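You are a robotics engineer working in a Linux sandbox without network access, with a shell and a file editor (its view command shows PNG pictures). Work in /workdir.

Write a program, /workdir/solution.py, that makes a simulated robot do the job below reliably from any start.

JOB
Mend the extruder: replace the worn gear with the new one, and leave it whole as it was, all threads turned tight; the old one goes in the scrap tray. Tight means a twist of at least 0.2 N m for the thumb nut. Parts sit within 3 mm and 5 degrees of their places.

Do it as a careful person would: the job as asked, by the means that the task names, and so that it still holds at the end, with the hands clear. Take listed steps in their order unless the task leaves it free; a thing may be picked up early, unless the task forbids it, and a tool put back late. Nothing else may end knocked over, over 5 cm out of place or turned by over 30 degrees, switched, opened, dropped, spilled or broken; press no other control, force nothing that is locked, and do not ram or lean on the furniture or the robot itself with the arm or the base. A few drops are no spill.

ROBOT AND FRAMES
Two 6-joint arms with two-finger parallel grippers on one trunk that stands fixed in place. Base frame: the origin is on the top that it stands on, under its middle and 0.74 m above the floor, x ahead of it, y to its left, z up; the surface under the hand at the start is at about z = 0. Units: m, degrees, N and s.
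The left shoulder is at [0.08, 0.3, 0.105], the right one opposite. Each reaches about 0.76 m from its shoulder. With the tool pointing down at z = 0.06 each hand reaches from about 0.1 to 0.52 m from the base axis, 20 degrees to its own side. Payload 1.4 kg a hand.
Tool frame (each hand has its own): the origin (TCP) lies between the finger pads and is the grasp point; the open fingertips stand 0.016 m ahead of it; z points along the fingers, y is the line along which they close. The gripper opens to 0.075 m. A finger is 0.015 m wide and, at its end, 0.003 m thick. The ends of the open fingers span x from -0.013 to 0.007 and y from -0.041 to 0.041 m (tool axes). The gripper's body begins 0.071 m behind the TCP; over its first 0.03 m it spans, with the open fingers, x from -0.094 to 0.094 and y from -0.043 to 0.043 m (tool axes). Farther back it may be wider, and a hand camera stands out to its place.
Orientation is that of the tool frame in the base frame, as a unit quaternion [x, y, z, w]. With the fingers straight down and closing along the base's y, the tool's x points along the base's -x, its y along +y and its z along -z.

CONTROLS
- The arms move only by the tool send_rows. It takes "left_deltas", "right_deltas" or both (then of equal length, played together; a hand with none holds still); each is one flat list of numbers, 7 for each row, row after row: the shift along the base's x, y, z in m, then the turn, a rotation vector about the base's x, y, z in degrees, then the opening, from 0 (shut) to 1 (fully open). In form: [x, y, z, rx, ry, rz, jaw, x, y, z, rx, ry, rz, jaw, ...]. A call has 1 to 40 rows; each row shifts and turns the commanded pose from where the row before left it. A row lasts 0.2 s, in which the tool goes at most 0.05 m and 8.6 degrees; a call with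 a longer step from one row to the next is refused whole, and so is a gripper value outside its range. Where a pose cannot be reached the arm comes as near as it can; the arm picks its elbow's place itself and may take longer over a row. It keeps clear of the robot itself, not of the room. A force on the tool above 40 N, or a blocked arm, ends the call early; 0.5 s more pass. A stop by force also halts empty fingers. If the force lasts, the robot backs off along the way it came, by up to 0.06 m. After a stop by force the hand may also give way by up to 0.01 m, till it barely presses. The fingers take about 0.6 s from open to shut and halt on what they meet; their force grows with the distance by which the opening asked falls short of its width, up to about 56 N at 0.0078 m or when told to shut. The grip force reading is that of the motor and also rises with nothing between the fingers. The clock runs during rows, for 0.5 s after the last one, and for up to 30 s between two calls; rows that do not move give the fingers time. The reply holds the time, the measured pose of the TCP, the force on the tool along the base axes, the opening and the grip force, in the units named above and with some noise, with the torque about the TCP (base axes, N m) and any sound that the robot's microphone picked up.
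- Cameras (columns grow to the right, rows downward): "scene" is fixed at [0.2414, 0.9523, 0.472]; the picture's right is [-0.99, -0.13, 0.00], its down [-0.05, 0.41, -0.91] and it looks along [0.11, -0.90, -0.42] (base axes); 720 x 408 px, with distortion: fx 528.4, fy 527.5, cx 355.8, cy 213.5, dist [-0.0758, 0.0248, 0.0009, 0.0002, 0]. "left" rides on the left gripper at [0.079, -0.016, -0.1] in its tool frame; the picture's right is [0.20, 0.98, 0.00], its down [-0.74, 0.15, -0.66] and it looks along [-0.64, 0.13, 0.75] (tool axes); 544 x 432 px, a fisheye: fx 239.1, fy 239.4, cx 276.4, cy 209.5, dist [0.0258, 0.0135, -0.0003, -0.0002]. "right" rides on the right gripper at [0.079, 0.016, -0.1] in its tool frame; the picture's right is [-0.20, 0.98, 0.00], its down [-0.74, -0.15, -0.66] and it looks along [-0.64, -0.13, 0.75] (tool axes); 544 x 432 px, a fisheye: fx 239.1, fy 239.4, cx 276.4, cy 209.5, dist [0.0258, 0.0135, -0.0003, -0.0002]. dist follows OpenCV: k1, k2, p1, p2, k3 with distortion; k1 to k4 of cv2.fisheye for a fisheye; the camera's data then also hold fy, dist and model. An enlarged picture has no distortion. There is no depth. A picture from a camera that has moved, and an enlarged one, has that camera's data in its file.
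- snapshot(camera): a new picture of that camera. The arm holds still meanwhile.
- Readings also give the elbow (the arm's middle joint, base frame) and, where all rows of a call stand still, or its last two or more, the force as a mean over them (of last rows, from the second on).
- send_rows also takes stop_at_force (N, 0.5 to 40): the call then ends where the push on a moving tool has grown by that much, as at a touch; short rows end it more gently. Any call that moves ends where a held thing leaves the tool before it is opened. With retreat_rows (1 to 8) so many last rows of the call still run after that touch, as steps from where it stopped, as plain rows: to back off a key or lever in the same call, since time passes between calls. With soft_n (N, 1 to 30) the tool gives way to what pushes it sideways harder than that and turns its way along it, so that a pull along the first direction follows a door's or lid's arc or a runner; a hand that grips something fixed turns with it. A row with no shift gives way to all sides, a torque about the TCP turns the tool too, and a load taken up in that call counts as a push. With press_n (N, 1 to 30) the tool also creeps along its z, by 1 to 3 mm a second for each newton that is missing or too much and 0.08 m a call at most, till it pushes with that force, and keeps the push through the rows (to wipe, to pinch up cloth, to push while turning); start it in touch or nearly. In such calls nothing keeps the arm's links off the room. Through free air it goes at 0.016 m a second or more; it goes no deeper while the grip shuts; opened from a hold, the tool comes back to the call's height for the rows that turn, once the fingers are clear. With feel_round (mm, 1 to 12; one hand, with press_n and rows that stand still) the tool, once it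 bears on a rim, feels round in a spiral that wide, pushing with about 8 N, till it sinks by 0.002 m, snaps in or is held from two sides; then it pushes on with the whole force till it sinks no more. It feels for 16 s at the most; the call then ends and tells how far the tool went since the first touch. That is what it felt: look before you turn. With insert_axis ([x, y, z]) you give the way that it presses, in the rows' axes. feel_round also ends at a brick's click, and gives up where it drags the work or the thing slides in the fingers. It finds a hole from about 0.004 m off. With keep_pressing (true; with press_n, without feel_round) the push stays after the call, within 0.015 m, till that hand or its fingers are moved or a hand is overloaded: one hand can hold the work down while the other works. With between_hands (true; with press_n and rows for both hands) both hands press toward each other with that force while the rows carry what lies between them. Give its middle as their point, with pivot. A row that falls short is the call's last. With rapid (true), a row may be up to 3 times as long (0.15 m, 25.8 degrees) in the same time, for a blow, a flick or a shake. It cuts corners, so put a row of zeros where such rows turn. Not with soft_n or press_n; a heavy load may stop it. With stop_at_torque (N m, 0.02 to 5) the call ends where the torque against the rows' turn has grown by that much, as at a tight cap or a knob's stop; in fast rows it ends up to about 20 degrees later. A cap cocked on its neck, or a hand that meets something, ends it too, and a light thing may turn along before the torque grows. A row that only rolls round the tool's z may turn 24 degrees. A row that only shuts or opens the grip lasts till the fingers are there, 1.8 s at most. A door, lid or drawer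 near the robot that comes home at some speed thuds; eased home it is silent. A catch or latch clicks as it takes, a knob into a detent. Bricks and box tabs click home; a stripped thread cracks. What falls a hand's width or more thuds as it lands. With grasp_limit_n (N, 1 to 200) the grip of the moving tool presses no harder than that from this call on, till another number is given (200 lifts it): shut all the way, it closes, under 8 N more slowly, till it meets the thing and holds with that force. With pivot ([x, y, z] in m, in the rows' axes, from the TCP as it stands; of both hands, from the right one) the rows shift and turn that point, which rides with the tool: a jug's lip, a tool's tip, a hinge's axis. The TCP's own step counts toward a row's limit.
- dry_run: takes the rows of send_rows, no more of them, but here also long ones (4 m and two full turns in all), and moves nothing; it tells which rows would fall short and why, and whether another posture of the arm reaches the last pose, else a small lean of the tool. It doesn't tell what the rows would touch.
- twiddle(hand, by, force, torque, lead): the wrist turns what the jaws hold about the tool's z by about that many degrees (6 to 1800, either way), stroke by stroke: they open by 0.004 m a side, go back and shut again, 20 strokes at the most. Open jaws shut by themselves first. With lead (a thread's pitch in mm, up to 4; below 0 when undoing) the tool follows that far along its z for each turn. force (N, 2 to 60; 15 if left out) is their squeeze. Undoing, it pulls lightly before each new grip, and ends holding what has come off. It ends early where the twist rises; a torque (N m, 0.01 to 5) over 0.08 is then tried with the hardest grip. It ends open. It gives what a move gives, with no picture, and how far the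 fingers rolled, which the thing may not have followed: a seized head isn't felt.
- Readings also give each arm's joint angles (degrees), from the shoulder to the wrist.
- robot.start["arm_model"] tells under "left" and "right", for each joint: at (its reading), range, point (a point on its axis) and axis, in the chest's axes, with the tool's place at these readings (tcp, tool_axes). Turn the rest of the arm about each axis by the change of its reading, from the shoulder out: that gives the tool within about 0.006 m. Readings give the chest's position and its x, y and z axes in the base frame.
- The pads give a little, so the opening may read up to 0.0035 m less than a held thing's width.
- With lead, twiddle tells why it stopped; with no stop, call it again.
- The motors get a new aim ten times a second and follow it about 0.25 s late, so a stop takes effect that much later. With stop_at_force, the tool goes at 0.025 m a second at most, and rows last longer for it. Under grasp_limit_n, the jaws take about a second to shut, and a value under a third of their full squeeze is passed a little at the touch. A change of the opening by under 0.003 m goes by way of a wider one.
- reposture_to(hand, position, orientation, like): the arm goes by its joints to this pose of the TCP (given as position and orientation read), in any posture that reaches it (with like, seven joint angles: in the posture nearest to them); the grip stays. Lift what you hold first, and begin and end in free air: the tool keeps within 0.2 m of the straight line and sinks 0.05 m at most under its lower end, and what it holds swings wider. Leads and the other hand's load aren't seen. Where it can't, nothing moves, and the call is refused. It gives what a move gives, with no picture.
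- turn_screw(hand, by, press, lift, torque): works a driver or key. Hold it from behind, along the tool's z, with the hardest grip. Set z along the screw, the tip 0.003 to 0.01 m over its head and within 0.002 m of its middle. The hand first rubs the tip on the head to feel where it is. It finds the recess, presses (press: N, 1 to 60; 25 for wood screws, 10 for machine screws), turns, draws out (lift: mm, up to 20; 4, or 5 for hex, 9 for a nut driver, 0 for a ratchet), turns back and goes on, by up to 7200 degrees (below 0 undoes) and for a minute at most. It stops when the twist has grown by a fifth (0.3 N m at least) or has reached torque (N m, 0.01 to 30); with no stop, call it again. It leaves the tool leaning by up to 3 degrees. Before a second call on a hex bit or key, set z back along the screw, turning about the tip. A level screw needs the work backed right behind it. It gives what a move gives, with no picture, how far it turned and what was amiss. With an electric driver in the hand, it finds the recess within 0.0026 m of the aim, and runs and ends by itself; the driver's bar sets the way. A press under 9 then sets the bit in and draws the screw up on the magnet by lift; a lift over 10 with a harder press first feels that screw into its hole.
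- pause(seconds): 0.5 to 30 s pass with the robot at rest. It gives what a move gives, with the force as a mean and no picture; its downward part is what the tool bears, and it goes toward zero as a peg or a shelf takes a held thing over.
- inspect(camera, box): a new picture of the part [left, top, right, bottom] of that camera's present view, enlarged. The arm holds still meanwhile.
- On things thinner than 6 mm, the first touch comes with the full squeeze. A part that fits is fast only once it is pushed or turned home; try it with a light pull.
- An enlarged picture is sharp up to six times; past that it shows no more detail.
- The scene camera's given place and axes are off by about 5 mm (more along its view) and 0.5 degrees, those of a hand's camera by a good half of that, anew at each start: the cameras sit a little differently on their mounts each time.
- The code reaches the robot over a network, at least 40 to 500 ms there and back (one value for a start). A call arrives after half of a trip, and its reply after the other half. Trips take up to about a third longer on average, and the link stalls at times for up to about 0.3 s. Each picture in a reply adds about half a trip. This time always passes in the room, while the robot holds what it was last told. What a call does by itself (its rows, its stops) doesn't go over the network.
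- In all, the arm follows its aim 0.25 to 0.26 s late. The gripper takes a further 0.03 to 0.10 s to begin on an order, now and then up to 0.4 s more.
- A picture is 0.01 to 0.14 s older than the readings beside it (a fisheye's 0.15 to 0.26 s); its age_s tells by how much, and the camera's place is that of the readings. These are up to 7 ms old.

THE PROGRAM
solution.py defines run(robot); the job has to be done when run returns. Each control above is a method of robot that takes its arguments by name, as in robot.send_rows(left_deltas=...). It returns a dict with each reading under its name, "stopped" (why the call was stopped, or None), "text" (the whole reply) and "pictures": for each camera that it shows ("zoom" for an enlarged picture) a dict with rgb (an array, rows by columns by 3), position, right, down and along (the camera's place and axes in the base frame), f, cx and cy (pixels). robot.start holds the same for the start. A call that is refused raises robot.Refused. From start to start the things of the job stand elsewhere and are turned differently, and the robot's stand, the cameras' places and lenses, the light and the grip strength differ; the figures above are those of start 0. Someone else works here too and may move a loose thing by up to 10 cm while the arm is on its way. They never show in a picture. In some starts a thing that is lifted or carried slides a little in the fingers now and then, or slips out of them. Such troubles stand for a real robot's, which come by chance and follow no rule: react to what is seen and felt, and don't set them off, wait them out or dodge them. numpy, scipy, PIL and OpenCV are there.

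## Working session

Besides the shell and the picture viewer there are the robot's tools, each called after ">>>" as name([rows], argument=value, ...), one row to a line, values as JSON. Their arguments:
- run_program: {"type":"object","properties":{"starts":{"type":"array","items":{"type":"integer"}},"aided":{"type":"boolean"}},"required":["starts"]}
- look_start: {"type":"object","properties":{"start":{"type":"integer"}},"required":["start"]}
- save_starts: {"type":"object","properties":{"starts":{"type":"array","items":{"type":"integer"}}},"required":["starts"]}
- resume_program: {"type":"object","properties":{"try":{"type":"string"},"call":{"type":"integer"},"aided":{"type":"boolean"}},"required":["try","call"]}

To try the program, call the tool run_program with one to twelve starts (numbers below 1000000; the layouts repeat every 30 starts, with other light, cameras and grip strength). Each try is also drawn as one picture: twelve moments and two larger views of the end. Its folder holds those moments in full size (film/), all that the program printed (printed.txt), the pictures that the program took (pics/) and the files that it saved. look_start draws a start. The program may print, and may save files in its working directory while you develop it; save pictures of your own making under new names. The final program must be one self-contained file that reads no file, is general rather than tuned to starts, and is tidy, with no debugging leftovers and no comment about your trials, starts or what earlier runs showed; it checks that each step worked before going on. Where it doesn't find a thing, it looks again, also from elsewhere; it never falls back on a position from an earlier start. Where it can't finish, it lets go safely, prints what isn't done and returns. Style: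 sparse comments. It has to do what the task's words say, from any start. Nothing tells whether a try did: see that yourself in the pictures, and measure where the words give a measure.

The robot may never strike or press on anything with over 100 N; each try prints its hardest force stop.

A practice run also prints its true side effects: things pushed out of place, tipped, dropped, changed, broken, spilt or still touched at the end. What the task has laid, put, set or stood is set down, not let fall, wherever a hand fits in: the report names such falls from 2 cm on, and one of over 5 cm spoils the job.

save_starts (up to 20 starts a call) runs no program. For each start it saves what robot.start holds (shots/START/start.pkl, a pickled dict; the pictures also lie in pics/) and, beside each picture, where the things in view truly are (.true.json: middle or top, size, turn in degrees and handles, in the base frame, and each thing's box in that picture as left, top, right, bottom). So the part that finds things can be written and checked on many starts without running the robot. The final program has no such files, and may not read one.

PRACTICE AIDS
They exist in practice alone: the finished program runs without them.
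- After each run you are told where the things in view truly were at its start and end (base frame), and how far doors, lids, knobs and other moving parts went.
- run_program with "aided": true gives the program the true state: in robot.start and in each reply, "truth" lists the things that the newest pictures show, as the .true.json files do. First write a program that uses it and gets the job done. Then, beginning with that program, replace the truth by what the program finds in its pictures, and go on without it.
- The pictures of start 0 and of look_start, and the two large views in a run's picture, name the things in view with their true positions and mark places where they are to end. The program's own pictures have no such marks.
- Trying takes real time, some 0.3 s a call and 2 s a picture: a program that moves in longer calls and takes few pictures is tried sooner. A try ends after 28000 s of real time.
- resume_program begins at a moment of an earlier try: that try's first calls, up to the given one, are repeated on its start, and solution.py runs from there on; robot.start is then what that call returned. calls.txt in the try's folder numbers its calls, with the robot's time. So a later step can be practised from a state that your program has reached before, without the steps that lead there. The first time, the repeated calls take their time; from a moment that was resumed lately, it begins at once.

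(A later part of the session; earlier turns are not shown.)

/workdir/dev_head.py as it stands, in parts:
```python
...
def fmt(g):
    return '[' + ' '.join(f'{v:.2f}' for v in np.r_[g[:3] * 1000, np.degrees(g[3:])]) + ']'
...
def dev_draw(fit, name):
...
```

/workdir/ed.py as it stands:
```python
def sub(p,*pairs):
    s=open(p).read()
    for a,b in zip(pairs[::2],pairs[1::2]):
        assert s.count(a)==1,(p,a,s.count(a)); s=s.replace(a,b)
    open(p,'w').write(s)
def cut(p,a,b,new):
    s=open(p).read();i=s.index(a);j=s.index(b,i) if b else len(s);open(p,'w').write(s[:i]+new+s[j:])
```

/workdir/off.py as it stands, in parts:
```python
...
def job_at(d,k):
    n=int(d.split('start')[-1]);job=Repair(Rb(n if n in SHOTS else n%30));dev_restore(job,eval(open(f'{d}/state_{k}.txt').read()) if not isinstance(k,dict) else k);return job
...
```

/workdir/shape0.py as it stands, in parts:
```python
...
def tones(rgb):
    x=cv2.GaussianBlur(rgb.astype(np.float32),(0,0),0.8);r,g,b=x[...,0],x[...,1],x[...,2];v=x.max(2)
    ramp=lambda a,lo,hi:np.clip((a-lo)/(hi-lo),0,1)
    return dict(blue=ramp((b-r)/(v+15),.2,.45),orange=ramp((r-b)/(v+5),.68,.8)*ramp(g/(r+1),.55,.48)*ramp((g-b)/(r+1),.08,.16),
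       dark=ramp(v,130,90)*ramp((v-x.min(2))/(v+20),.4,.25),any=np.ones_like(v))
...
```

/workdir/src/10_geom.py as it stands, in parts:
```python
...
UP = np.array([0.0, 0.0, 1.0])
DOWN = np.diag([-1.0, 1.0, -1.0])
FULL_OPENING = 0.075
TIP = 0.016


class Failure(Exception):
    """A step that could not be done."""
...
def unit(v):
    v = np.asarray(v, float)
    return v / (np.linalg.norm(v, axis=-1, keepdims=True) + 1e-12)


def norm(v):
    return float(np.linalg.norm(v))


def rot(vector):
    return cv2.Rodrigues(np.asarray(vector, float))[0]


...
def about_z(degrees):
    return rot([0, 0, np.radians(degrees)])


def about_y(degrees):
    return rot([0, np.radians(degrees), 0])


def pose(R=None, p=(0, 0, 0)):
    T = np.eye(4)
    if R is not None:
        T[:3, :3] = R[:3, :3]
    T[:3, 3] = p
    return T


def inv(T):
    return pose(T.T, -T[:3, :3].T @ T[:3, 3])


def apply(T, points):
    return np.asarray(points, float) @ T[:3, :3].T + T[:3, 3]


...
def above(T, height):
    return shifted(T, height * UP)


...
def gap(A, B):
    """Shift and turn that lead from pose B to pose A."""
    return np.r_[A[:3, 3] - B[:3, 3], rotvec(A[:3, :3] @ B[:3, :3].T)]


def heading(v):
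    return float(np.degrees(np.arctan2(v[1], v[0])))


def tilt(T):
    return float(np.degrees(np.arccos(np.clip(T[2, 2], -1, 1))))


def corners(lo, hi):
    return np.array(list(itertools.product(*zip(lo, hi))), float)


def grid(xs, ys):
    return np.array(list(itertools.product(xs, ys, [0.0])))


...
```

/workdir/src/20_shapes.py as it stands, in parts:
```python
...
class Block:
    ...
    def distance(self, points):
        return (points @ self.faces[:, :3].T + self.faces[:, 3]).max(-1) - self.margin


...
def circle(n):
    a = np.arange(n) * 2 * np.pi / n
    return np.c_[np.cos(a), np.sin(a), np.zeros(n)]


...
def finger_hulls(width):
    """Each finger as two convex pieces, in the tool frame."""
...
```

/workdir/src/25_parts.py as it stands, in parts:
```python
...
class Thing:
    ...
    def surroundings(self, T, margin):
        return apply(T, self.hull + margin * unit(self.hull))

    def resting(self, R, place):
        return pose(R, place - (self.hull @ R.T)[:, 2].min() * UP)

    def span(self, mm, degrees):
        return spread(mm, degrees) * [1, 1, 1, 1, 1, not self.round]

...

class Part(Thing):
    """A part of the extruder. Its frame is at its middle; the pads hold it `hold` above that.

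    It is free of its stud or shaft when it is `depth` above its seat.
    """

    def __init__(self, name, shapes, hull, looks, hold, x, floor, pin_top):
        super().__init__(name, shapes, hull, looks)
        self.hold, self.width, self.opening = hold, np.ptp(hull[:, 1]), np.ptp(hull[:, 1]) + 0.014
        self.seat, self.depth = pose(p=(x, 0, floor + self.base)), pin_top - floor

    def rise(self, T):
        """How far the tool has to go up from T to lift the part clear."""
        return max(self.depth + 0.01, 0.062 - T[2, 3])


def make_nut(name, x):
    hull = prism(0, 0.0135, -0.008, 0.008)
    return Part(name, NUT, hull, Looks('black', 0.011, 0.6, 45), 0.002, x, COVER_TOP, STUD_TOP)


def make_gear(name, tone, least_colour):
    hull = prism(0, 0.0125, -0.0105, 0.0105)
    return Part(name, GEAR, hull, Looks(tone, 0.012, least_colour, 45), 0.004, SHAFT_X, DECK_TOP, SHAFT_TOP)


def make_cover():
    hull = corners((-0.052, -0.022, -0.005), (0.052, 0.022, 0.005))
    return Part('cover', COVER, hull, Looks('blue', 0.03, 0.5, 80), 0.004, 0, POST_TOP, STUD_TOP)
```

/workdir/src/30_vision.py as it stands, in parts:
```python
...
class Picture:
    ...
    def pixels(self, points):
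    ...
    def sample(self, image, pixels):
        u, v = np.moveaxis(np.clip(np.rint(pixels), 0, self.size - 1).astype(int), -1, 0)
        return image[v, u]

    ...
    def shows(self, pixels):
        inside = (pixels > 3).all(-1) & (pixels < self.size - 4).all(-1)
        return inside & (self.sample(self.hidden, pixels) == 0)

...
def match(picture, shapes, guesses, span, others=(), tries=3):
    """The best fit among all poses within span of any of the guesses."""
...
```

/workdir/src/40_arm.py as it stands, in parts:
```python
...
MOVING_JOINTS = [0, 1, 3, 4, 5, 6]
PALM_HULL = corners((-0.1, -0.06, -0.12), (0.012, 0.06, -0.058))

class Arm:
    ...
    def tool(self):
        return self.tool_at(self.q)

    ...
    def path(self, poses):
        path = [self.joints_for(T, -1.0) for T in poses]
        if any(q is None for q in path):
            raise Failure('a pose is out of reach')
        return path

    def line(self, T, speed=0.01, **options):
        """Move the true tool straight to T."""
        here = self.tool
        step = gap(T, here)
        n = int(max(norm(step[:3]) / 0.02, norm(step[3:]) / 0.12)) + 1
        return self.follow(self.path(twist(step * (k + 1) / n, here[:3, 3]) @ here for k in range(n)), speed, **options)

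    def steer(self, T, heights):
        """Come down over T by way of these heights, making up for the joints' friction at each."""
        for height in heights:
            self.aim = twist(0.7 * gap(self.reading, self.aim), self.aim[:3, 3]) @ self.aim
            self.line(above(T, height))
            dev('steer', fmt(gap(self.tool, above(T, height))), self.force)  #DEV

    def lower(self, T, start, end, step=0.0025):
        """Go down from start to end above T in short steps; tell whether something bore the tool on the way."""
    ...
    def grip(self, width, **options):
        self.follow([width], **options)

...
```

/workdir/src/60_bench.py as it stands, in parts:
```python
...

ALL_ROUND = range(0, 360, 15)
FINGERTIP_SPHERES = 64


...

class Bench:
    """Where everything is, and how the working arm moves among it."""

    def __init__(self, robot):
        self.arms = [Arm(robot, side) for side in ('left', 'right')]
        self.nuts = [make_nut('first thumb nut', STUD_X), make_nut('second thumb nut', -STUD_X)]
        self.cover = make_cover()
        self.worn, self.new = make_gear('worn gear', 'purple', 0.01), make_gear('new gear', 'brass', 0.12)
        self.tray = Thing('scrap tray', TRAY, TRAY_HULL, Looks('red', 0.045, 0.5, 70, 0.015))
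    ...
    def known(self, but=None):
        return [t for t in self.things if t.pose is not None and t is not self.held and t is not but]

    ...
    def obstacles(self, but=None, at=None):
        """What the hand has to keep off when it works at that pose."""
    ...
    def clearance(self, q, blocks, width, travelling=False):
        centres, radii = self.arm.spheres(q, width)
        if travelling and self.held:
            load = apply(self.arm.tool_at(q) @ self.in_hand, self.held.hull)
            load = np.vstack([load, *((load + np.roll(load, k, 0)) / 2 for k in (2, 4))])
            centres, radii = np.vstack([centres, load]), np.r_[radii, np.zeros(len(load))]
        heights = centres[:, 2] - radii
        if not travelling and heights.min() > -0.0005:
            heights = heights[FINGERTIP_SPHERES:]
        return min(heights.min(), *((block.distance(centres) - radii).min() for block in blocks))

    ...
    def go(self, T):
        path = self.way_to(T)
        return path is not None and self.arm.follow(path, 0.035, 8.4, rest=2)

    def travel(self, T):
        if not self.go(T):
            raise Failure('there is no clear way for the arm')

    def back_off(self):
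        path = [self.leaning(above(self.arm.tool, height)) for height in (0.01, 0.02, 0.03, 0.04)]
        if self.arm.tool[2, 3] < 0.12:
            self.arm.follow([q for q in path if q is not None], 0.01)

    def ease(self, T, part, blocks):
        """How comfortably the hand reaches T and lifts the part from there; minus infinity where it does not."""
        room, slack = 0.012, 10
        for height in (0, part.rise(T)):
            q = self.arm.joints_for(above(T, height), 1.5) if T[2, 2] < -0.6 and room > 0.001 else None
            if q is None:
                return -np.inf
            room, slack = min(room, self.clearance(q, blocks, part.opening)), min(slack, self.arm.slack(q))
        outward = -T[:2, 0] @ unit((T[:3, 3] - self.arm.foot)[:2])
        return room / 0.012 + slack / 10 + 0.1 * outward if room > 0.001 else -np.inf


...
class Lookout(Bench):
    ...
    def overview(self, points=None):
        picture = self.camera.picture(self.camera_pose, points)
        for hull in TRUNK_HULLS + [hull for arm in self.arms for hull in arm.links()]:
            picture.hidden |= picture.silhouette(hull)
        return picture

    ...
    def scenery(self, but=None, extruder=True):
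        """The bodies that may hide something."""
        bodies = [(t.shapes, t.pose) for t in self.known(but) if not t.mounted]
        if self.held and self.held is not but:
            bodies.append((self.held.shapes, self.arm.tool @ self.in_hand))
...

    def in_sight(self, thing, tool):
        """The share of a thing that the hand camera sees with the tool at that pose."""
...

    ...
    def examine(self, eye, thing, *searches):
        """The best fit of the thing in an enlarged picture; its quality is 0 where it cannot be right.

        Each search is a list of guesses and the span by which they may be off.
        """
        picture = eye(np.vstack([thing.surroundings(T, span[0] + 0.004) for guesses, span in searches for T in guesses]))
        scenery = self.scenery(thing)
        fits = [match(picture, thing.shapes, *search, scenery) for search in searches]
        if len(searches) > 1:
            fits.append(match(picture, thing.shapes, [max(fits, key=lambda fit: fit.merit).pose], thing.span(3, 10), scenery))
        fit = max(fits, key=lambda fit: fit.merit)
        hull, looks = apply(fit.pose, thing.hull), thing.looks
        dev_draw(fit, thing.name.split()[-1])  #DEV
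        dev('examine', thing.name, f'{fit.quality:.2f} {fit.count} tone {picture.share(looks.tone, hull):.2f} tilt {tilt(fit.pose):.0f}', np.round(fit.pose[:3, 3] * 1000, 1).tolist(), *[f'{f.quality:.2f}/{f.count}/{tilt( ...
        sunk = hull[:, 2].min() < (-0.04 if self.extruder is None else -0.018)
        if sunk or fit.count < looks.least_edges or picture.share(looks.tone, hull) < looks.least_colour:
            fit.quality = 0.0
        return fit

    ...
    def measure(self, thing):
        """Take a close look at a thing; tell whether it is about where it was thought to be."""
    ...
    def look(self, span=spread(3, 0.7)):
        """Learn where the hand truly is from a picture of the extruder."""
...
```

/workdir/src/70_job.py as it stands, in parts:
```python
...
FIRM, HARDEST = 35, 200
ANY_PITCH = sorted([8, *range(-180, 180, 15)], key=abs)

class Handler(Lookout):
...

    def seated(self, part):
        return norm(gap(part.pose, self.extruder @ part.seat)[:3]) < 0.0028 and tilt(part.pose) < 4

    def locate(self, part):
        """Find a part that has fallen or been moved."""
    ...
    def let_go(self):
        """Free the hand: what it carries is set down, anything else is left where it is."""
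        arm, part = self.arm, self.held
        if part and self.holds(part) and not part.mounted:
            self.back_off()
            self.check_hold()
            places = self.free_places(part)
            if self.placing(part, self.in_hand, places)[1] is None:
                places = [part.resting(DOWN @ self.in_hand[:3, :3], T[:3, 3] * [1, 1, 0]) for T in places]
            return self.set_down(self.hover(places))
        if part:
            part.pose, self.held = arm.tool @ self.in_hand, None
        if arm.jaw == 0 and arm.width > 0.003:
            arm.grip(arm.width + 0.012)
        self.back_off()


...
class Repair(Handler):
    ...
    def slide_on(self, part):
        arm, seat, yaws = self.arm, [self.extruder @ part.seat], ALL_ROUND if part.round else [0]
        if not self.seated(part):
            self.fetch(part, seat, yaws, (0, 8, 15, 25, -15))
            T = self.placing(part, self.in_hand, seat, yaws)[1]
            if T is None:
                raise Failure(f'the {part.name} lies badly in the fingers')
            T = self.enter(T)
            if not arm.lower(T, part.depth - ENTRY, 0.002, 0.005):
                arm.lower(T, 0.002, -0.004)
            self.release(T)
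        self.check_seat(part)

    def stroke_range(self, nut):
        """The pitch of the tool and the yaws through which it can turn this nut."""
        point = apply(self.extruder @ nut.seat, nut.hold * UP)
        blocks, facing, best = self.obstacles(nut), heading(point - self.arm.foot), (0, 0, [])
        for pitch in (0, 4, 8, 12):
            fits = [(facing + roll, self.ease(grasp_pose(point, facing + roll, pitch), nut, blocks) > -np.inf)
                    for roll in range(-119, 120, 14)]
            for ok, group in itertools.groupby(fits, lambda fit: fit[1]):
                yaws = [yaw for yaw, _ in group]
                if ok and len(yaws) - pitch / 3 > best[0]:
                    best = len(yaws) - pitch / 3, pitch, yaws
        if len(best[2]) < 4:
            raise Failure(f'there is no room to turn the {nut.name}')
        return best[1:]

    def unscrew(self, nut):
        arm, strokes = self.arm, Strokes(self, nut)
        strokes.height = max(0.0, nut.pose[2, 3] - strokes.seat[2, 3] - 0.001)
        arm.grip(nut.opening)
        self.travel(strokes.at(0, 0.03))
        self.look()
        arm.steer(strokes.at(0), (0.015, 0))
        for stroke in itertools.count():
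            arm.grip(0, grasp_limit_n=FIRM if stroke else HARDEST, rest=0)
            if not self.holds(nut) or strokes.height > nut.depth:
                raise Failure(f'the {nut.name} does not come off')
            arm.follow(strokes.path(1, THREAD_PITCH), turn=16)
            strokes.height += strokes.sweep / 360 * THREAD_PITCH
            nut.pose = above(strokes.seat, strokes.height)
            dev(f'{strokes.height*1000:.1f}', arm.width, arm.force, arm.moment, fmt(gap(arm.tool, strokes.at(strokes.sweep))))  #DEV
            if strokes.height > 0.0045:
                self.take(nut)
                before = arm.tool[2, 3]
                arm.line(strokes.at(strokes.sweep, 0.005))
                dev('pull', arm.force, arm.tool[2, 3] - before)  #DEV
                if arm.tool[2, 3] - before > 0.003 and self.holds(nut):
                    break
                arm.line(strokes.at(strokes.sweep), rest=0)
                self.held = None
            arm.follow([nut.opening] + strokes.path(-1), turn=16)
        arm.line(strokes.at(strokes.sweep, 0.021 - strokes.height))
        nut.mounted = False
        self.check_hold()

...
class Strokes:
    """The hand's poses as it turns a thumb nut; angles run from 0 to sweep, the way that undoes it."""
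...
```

View /workdir/v/a.jpg

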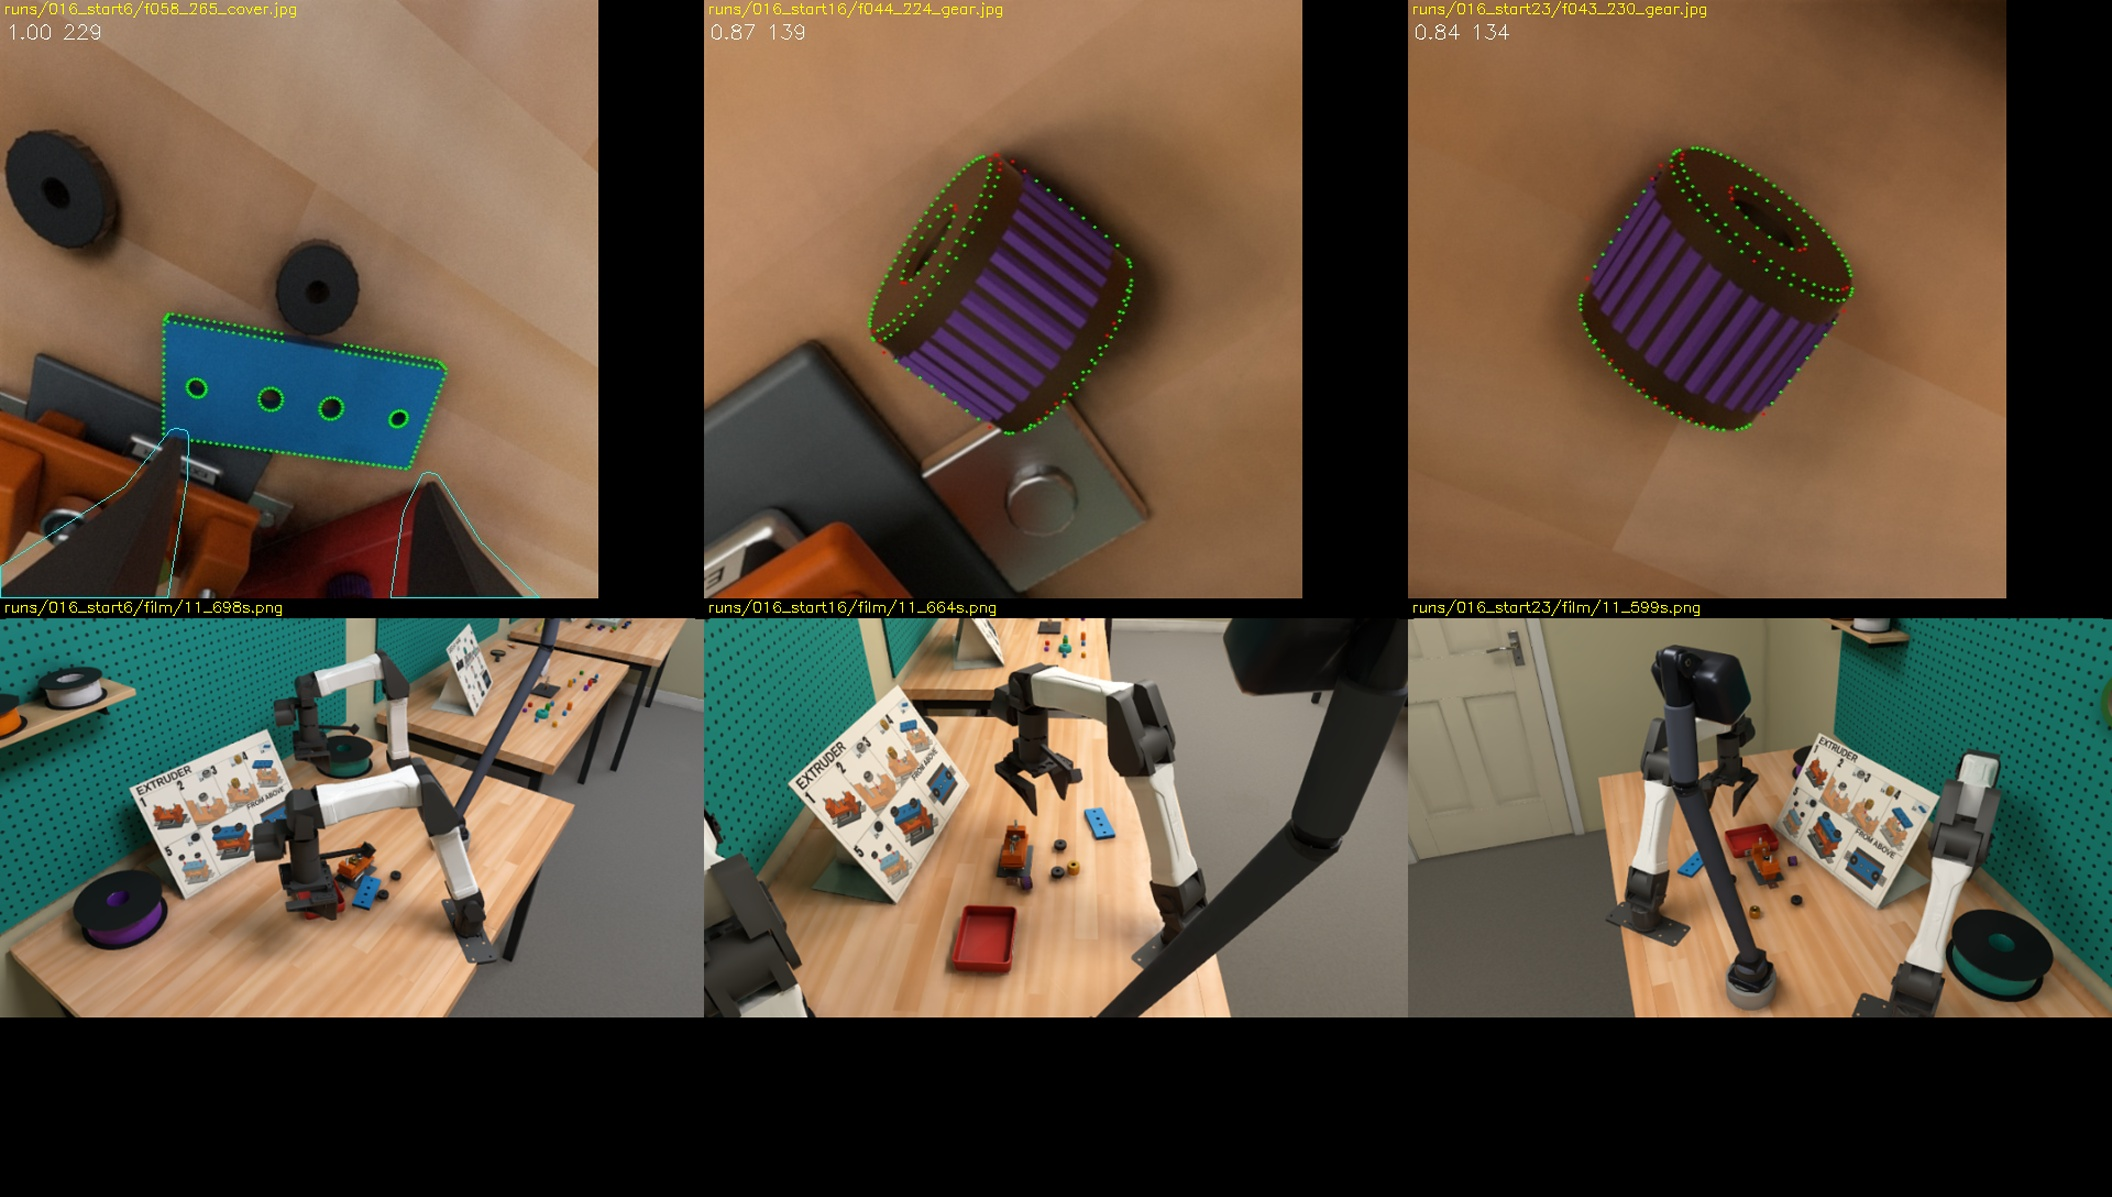

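```bash
cd /workdir && cat > e.py <<'E'
exec(open('ed.py').read())
cut('src/25_parts.py','class Part(','def make_nut','''class Part(Thing):
    """A part of the extruder. Its frame is at its middle; the pads hold it `hold` above that.

    It is free of its stud or shaft when it is `depth` above its seat. A grasp is the tool's pose in its frame.
    """

    def __init__(self, name, shapes, hull, looks, hold, x, floor, pin_top):
        super().__init__(name, shapes, hull, looks)
        self.hold, self.width = hold, np.ptp(hull[:, 1])
        self.seat, self.depth = pose(p=(x, 0, floor + self.base)), pin_top - floor

    def rise(self, T):
        """How far the tool has to go up from T to lift the part clear."""
        return max(self.depth + 0.01, 0.062 - T[2, 3])

    def width_in(self, grasp):
        return 2 * self.base if abs(grasp[2, 1]) > 0.7 else self.width

    def grasps(self, pitches=ANY_PITCH):
        return [grasp_pose(self.hold * np.cos(np.radians(pitch)) * UP, yaw, pitch)
                for pitch in pitches for yaw in (ALL_ROUND if self.round else (0, 180))]

    def makeshift_grasps(self):
        """For tight corners: by the end faces, with the very fingertips, or off the middle."""
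        by_faces = [pose(rot([np.pi / 2, 0, 0])) @ grasp_pose(np.zeros(3), yaw, pitch) for pitch in ANY_PITCH for yaw in (0, 180)]
        return [pose(p=(x, 0, 0)) @ grasp @ pose(p=-back * UP) for back in (0, 0.004)
                for x in ([0] if self.round else (0, 0.02, -0.02, 0.04, -0.04)) for grasp in self.grasps() + by_faces]


''')
cut('src/60_bench.py','ALL_ROUND = ','class Bench','')
sub('src/60_bench.py','FINGERTIP_SPHERES:]','FINGERTIP_SPHERES:]')
sub('src/40_arm.py','PALM_HULL = ','FINGERTIP_SPHERES = 64\nPALM_HULL = ')
sub('src/10_geom.py','TIP = 0.016\n','''PLAY = 0.014
ALL_ROUND = range(0, 360, 15)
ANY_PITCH = sorted([8, *range(-180, 180, 15)], key=abs)
''','def corners(','''def righted(T, degrees):
    """The orientation of T, turned toward upright by at most so much."""
    axis = unit(np.cross(T[:3, 2], UP) + 1e-6 * T[:3, 1])
    return rot(axis * np.radians(min(degrees, tilt(T)))) @ T[:3, :3]


def grasp_pose(point, yaw, pitch):
    """The tool with its pads at the point, facing along yaw and leaning that way by pitch."""
    R = about_z(yaw) @ about_y(-pitch) @ DOWN
    return pose(R, point - (0.009 + 0.0045 * abs(np.sin(np.radians(2 * pitch)))) * R[:, 2])


def corners(''')
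sub('src/60_bench.py','''    def ease(self, T, part, blocks):
        """How comfortably the hand reaches T and lifts the part from there; minus infinity where it does not."""
        room, slack = 0.012, 10
''','''    def ease(self, part, place, grasp, blocks):
        """How comfortably the hand grasps the part at that place and lifts it; minus infinity where it cannot."""
        T, opening, room, slack = place @ grasp, part.width_in(grasp) + PLAY, 0.012, 10
''','blocks, part.opening))','blocks, opening))',
"""        if sunk or fit""","""        twin = any(t.shapes is thing.shapes and norm(gap(t.pose, fit.pose)[:3]) < 0.012 for t in self.known(thing))
        if sunk or twin or fit""")
cut('src/70_job.py','ANY_PITCH = ','    def seated(self','''TURNS_TO_RIGHT = (78, 62, 0)


class Handler(Lookout):
    def grips(self, width):
        return -0.004 < self.arm.width - width < 0.002

    def holds(self):
        return self.held is not None and self.grips(self.held.width_in(inv(self.in_hand)))

    def check_hold(self):
        """Make sure that the part is in the fingers, and see how it lies there."""
        arm, part = self.arm, self.held
        if not self.holds():
            raise Failure(f'the {part.name} has left the fingers')
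        guess, axes = arm.tool @ self.in_hand, self.in_hand[:3, :3] ** 2
        picture = arm.picture(part.surroundings(guess, 0.011))
        for mm, degrees in (((6, 0.7, 7), (1.5, 14, 1.5)), ((12, 1.5, 12), (5, 35, 5))):
            fit = match(picture, part.shapes, [guess], part.span(mm @ axes, degrees @ axes), self.scenery(part))
            dev_draw(fit, 'held')  #DEV
            dev('held', part.name, f'{fit.quality:.2f}', fit.count, fmt(gap(inv(guess) @ fit.pose, np.eye(4))))  #DEV
            if fit.quality > 0.58:
                self.in_hand = inv(arm.tool) @ fit.pose
                return

    def placing(self, part, grasp, goals, yaws=ALL_ROUND):
        """The ease and the tool's pose with which a part so grasped gets to a goal, turned by any of the yaws."""
        blocks, best = self.obstacles(part, goals[0]), (-np.inf, None)
        tips = apply(grasp, np.vstack(finger_hulls(part.width_in(grasp) + PLAY)))
        for rank, goal in enumerate(goals):
            overhang = max(0, 0.0003 - apply(goal, tips)[:, 2].min())
            for yaw in yaws if overhang < 0.012 else ():
                place = pose(about_z(yaw) @ goal[:3, :3], goal[:3, 3] + overhang * UP)
                ease = self.ease(part, place, grasp, blocks) - 0.02 * rank - 100 * overhang
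                if ease > best[0]:
                    best = ease, place @ grasp
            if best[0] > 1.5:
                break
        return best

    def plan_grasp(self, part, grasps, goals, yaws=ALL_ROUND):
        """The grasp that best suits both where the part is and a goal; None where none does."""
        here = above(part.pose, max(0, -apply(part.pose, part.hull)[:, 2].min()))
        blocks, options, there, best = self.obstacles(part, here), [], {}, (-np.inf, None)
        for grasp in grasps:
            T, ease = here @ grasp, self.ease(part, here, grasp, blocks)
            if ease > -np.inf:
                awkward = (180 - tilt(T)) / 60 + 3 * abs(T[2, 1]) + 20 * norm(grasp[:3, 3])
                options.append((ease - awkward + (part.mounted or self.in_sight(part, above(T, 0.04))), grasp))
        for ease, grasp in sorted(options, key=lambda option: -option[0]):
            if ease + 2.1 <= best[0]:
                break
            case = tuple(((goals[0] @ grasp)[2] if part.round else grasp.ravel()).round(4))
            if case not in there:
                there[case] = self.placing(part, grasp, goals, yaws)[0]
            if ease + there[case] > best[0]:
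                best = ease + there[case], grasp
                note = f'lean {180 - tilt(here @ grasp):.0f}>{180 - tilt(goals[0] @ grasp):.0f} w {part.width_in(grasp):.3f}', np.round(grasp[:3, 3] * 1000), round(ease, 2), round(there[case], 2)  #DEV
        dev('plan', part.name, f'tilt {tilt(here):.0f}>{tilt(goals[0]):.0f}', best[1] is not None and ' '.join(map(str, note)))  #DEV
        return best[1]

    def take(self, part):
        self.held = part
        if part.round:
            part.pose = part.pose @ pose(about_z(heading((inv(part.pose) @ self.arm.tool)[:, 1]) - 90))
        self.in_hand = inv(self.arm.tool) @ part.pose

    def pick(self, part, grasp):
        arm = self.arm
        arm.grip(part.width_in(grasp) + PLAY)
        self.travel(above(part.pose @ grasp, 0.04))
        if part.mounted:
            self.look()
        elif self.in_sight(part, arm.tool) > 0.5 and not self.measure(part):
            raise Failure(f'the {part.name} is not where it was')
        T = part.pose @ grasp
        arm.steer(T, [0.02])
        if not arm.line(T, stop_at_force=20):
            raise Failure(f'the fingers met something on their way to the {part.name}')
        arm.grip(0, grasp_limit_n=FIRM)
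        dev('gripped', arm.width, fmt(gap(arm.tool, T)), arm.force)  #DEV
        if not self.grips(part.width_in(grasp)):
            raise Failure(f'the fingers missed the {part.name}')
        self.take(part)
        arm.line(above(T, part.rise(T)), 0.005)
        part.mounted = False
        self.check_hold()

    def release(self, T):
        arm, part = self.arm, self.held
        part.pose = arm.tool @ self.in_hand
        arm.line(pose(T, (*T[:2, 3], arm.tool[2, 3] - 0.0005)))
        arm.grip(part.width_in(inv(self.in_hand)) + PLAY)
        self.held = None
        arm.line(above(T, part.rise(T)))

    def free_spots(self, part):
        """Points on bare bench near the extruder, the handiest first; a part that is to be righted gets more room."""
        blocks, picture, centre, radius = self.obstacles(part), self.overview(), self.extruder[:3, 3], norm(part.hull[0])
        spots = centre + grid(*[np.arange(-0.3, 0.31, 0.02)] * 2)
        room = np.min([block.distance(spots + h * UP) for block in blocks for h in (0.004, 0.1)], 0) - radius
        cramped = np.maximum((0.05 if tilt(part.pose) < 30 else 0.1) - room, 0)
        stretch = np.maximum(np.abs(np.linalg.norm(spots - self.arm.foot, axis=1) - 0.29) - 0.06, 0)
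        uv = picture.pixels(spots[:, None] + np.vstack([circle(12), circle(6) / 2]) * (radius + 0.01))
        clutter = ((1 - picture.sample(picture.tones['wood'], uv)) * picture.shows(uv)).mean(1)
        cost = np.linalg.norm(spots - centre, axis=1) + 0.1 * clutter + 3 * cramped + 2 * stretch
        return spots[np.argsort(cost + (room < 0.02) + (spots[:, 0] < 0.08))[:24:2]]

    def hover(self, *choices):
        """Carry the held part to above a goal of the first list that has one in reach, and tell its pose there."""
        for goals in choices:
            T = self.placing(self.held, inv(self.in_hand), goals)[1]
            if T is not None and self.go(above(T, 0.04)):
                return T @ self.in_hand
        raise Failure(f'the {self.held.name} lies badly in the fingers')

    def set_down(self, goal):
        arm, part = self.arm, self.held
        self.check_hold()
        T = goal @ inv(self.in_hand)
        if not arm.line(above(T, 0.008), stop_at_force=20) or not arm.lower(T, 0.008, -0.012):
            raise Failure(f'the {part.name} does not come to rest where it should')
        self.release(T)
        if tilt(goal) > 8 or not self.measure(part):
            self.locate(part)

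    def parking_grasp(self, part, spots):
        for turn in TURNS_TO_RIGHT:
            goals = [part.resting(righted(part.pose, turn), spot) for spot in spots]
            for grasps in (part.grasps(), part.makeshift_grasps()):
                grasp = self.plan_grasp(part, grasps, goals)
                if grasp is not None:
                    return grasp
        raise Failure(f'there is no room to grasp the {part.name}')

    def park(self, part):
        """Put a part on bare bench, as upright as the hand can turn it in one go."""
        spots = self.free_spots(part)
        if not self.held:
            self.pick(part, self.parking_grasp(part, spots))
        stances = [righted(self.arm.tool @ self.in_hand, turn) for turn in TURNS_TO_RIGHT] + [DOWN @ self.in_hand[:3, :3]]
        self.set_down(self.hover(*([part.resting(R, spot) for spot in spots] for R in stances)))

    def fetch(self, part, goals, yaws=ALL_ROUND, pitches=ANY_PITCH):
        """Pick the part up so that it can get to a goal, first standing it somewhere handier if need be."""
        for _ in range(5):
            grasp = self.plan_grasp(part, part.grasps(pitches), goals, yaws)
            if grasp is not None:
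                return self.pick(part, grasp)
            self.park(part)
        raise Failure(f'no grasp suits the {part.name}')

''')
cut('src/70_job.py','        if part and self.holds(part) and not','        if part:\n','''        if self.holds() and not part.mounted:
            self.back_off()
            self.check_hold()
            return self.park(part)
''')
s=open('src/70_job.py').read().replace('self.holds(nut)','self.grips(nut.width)').replace('nut.opening','nut.width + PLAY').replace('self.placing(part, self.in_hand, seat','self.placing(part, inv(self.in_hand), seat')
open('src/70_job.py','w').write(s)
sub('src/70_job.py',"""        point = apply(self.extruder @ nut.seat, nut.hold * UP)
        blocks, facing, best = self.obstacles(nut), heading(point - self.arm.foot), (0, 0, [])
        for pitch in (0, 4, 8, 12):
            fits = [(facing + roll, self.ease(grasp_pose(point, facing + roll, pitch), nut, blocks) > -np.inf)
                    for roll in range(-119, 120, 14)]
""","""        place = pose(p=(self.extruder @ nut.seat)[:3, 3])
        blocks, facing, best = self.obstacles(nut), heading(place[:3, 3] - self.arm.foot), (0, 0, [])
        for pitch in (0, 4, 8, 12):
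            fits = [(yaw, self.ease(nut, place, grasp_pose(nut.hold * UP, yaw, pitch), blocks) > -np.inf)
                    for yaw in facing + np.arange(-119, 120, 14)]
""")
E
python3 e.py; ./build.sh ex8.py
cat > t20.py <<'E'
exec(open('off.py').read())
dev=lambda *a:0
rng=np.random.default_rng(int(sys.argv[1]));import collections
C=collections.Counter()
runs=[d for d in sorted(glob.glob('runs/015_*')) if os.path.exists(d+'/state_7.txt')]
for trial in range(int(sys.argv[2])):
    d=runs[rng.integers(len(runs))];k=int(rng.choice([4,5,6,7]));job=job_at(d,k)
    part={4:job.new,5:job.cover,6:job.nuts[0],7:job.nuts[1]}[k]
    blocks=job.obstacles(part)
    t0=int(rng.choice({4:[0,90,90],5:[0],6:[0,90,180],7:[0,90,180]}[k]))
    pts=np.vstack([part.hull,*[(part.hull+np.roll(part.hull,j,0))/2 for j in range(1,8)],*[(3*part.hull+np.roll(part.hull,j,0))/4 for j in range(1,8)]])
    while 1:
        off=rng.uniform(-1,1,2)*([.11,.07] if part.round else [.15,.1])
        z=.0051 if abs(off[0])<.05 and abs(off[1])<.035 else 0
        part.pose=part.resting(about_z(rng.uniform(0,360))@about_y(t0+rng.normal()*.5),apply(job.extruder,[*off,z]))
        if min(b.distance(apply(part.pose,pts)).min() for b in blocks)>0: break
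    p0=part.pose;seat=[job.extruder@part.seat];t=time.time();hist=[]
    pitches=[Strokes(job,part).pitch] if k>5 else (0,8,15,25,-15)
    try:
        for n in range(5):
            if job.plan_grasp(part,part.grasps(pitches),seat,ALL_ROUND if part.round else [0]) is not None: res=n;break
            spots=job.free_spots(part);g=job.parking_grasp(part,spots)
            for R in [righted(part.pose,a) for a in TURNS_TO_RIGHT]:
                T=job.placing(part,g,[part.resting(R,s) for s in spots])[1]
                if T is not None: break
            P=T@inv(g);a=tilt(P);to=0 if a<(45 if k<6 else 40) else 90 if a<112 else 180
            part.pose=part.resting(righted(P,a-to),P[:3,3]*[1,1,0]);hist.append(round(a))
        else: res='loop'
    except Failure as e: res='none'
    C[(part.name.split()[-1],t0,res)]+=1
    if isinstance(res,str) or res>3: print(d[9:],part.name,t0,(off*1000).round(),round(heading((inv(job.extruder)@p0)[:,0 if t0!=90 else 2])),res,hist,f'{time.time()-t:.0f}s',flush=True)
print(sorted(C.items(),key=str))
E
(timeout 560 python3 t20.py 1 90 > o1.txt 2>&1 &  timeout 560 python3 t20.py 2 90 > o2.txt 2>&1; wait); cat o1.txt o2.txt
```

```text
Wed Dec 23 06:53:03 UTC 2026
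start21 first thumb nut 180 [-78.  63.] -22 loop [118, 118, 180, 180, 180] 85s
start9 cover 0 [144.  92.] -54 none [] 8s
start25 cover 0 [-55. -96.] 117 loop [0, 0, 0, 0, 0] 6s
start19 first thumb nut 180 [-31.  62.] 157 none [] 12s
start28 new gear 90 [ 68. -37.] 81 loop [90, 90, 90, 90, 90] 54s
start12 new gear 90 [ 99. -49.] -39 loop [90, 90, 90, 90, 90] 48s
start21 cover 0 [-146.   79.] 30 none [] 7s
start28 new gear 90 [-65. -39.] 65 loop [89, 90, 90, 90, 90] 56s
start0 new gear 90 [ 59. -50.] 115 loop [91, 90, 90, 90, 90] 55s
```

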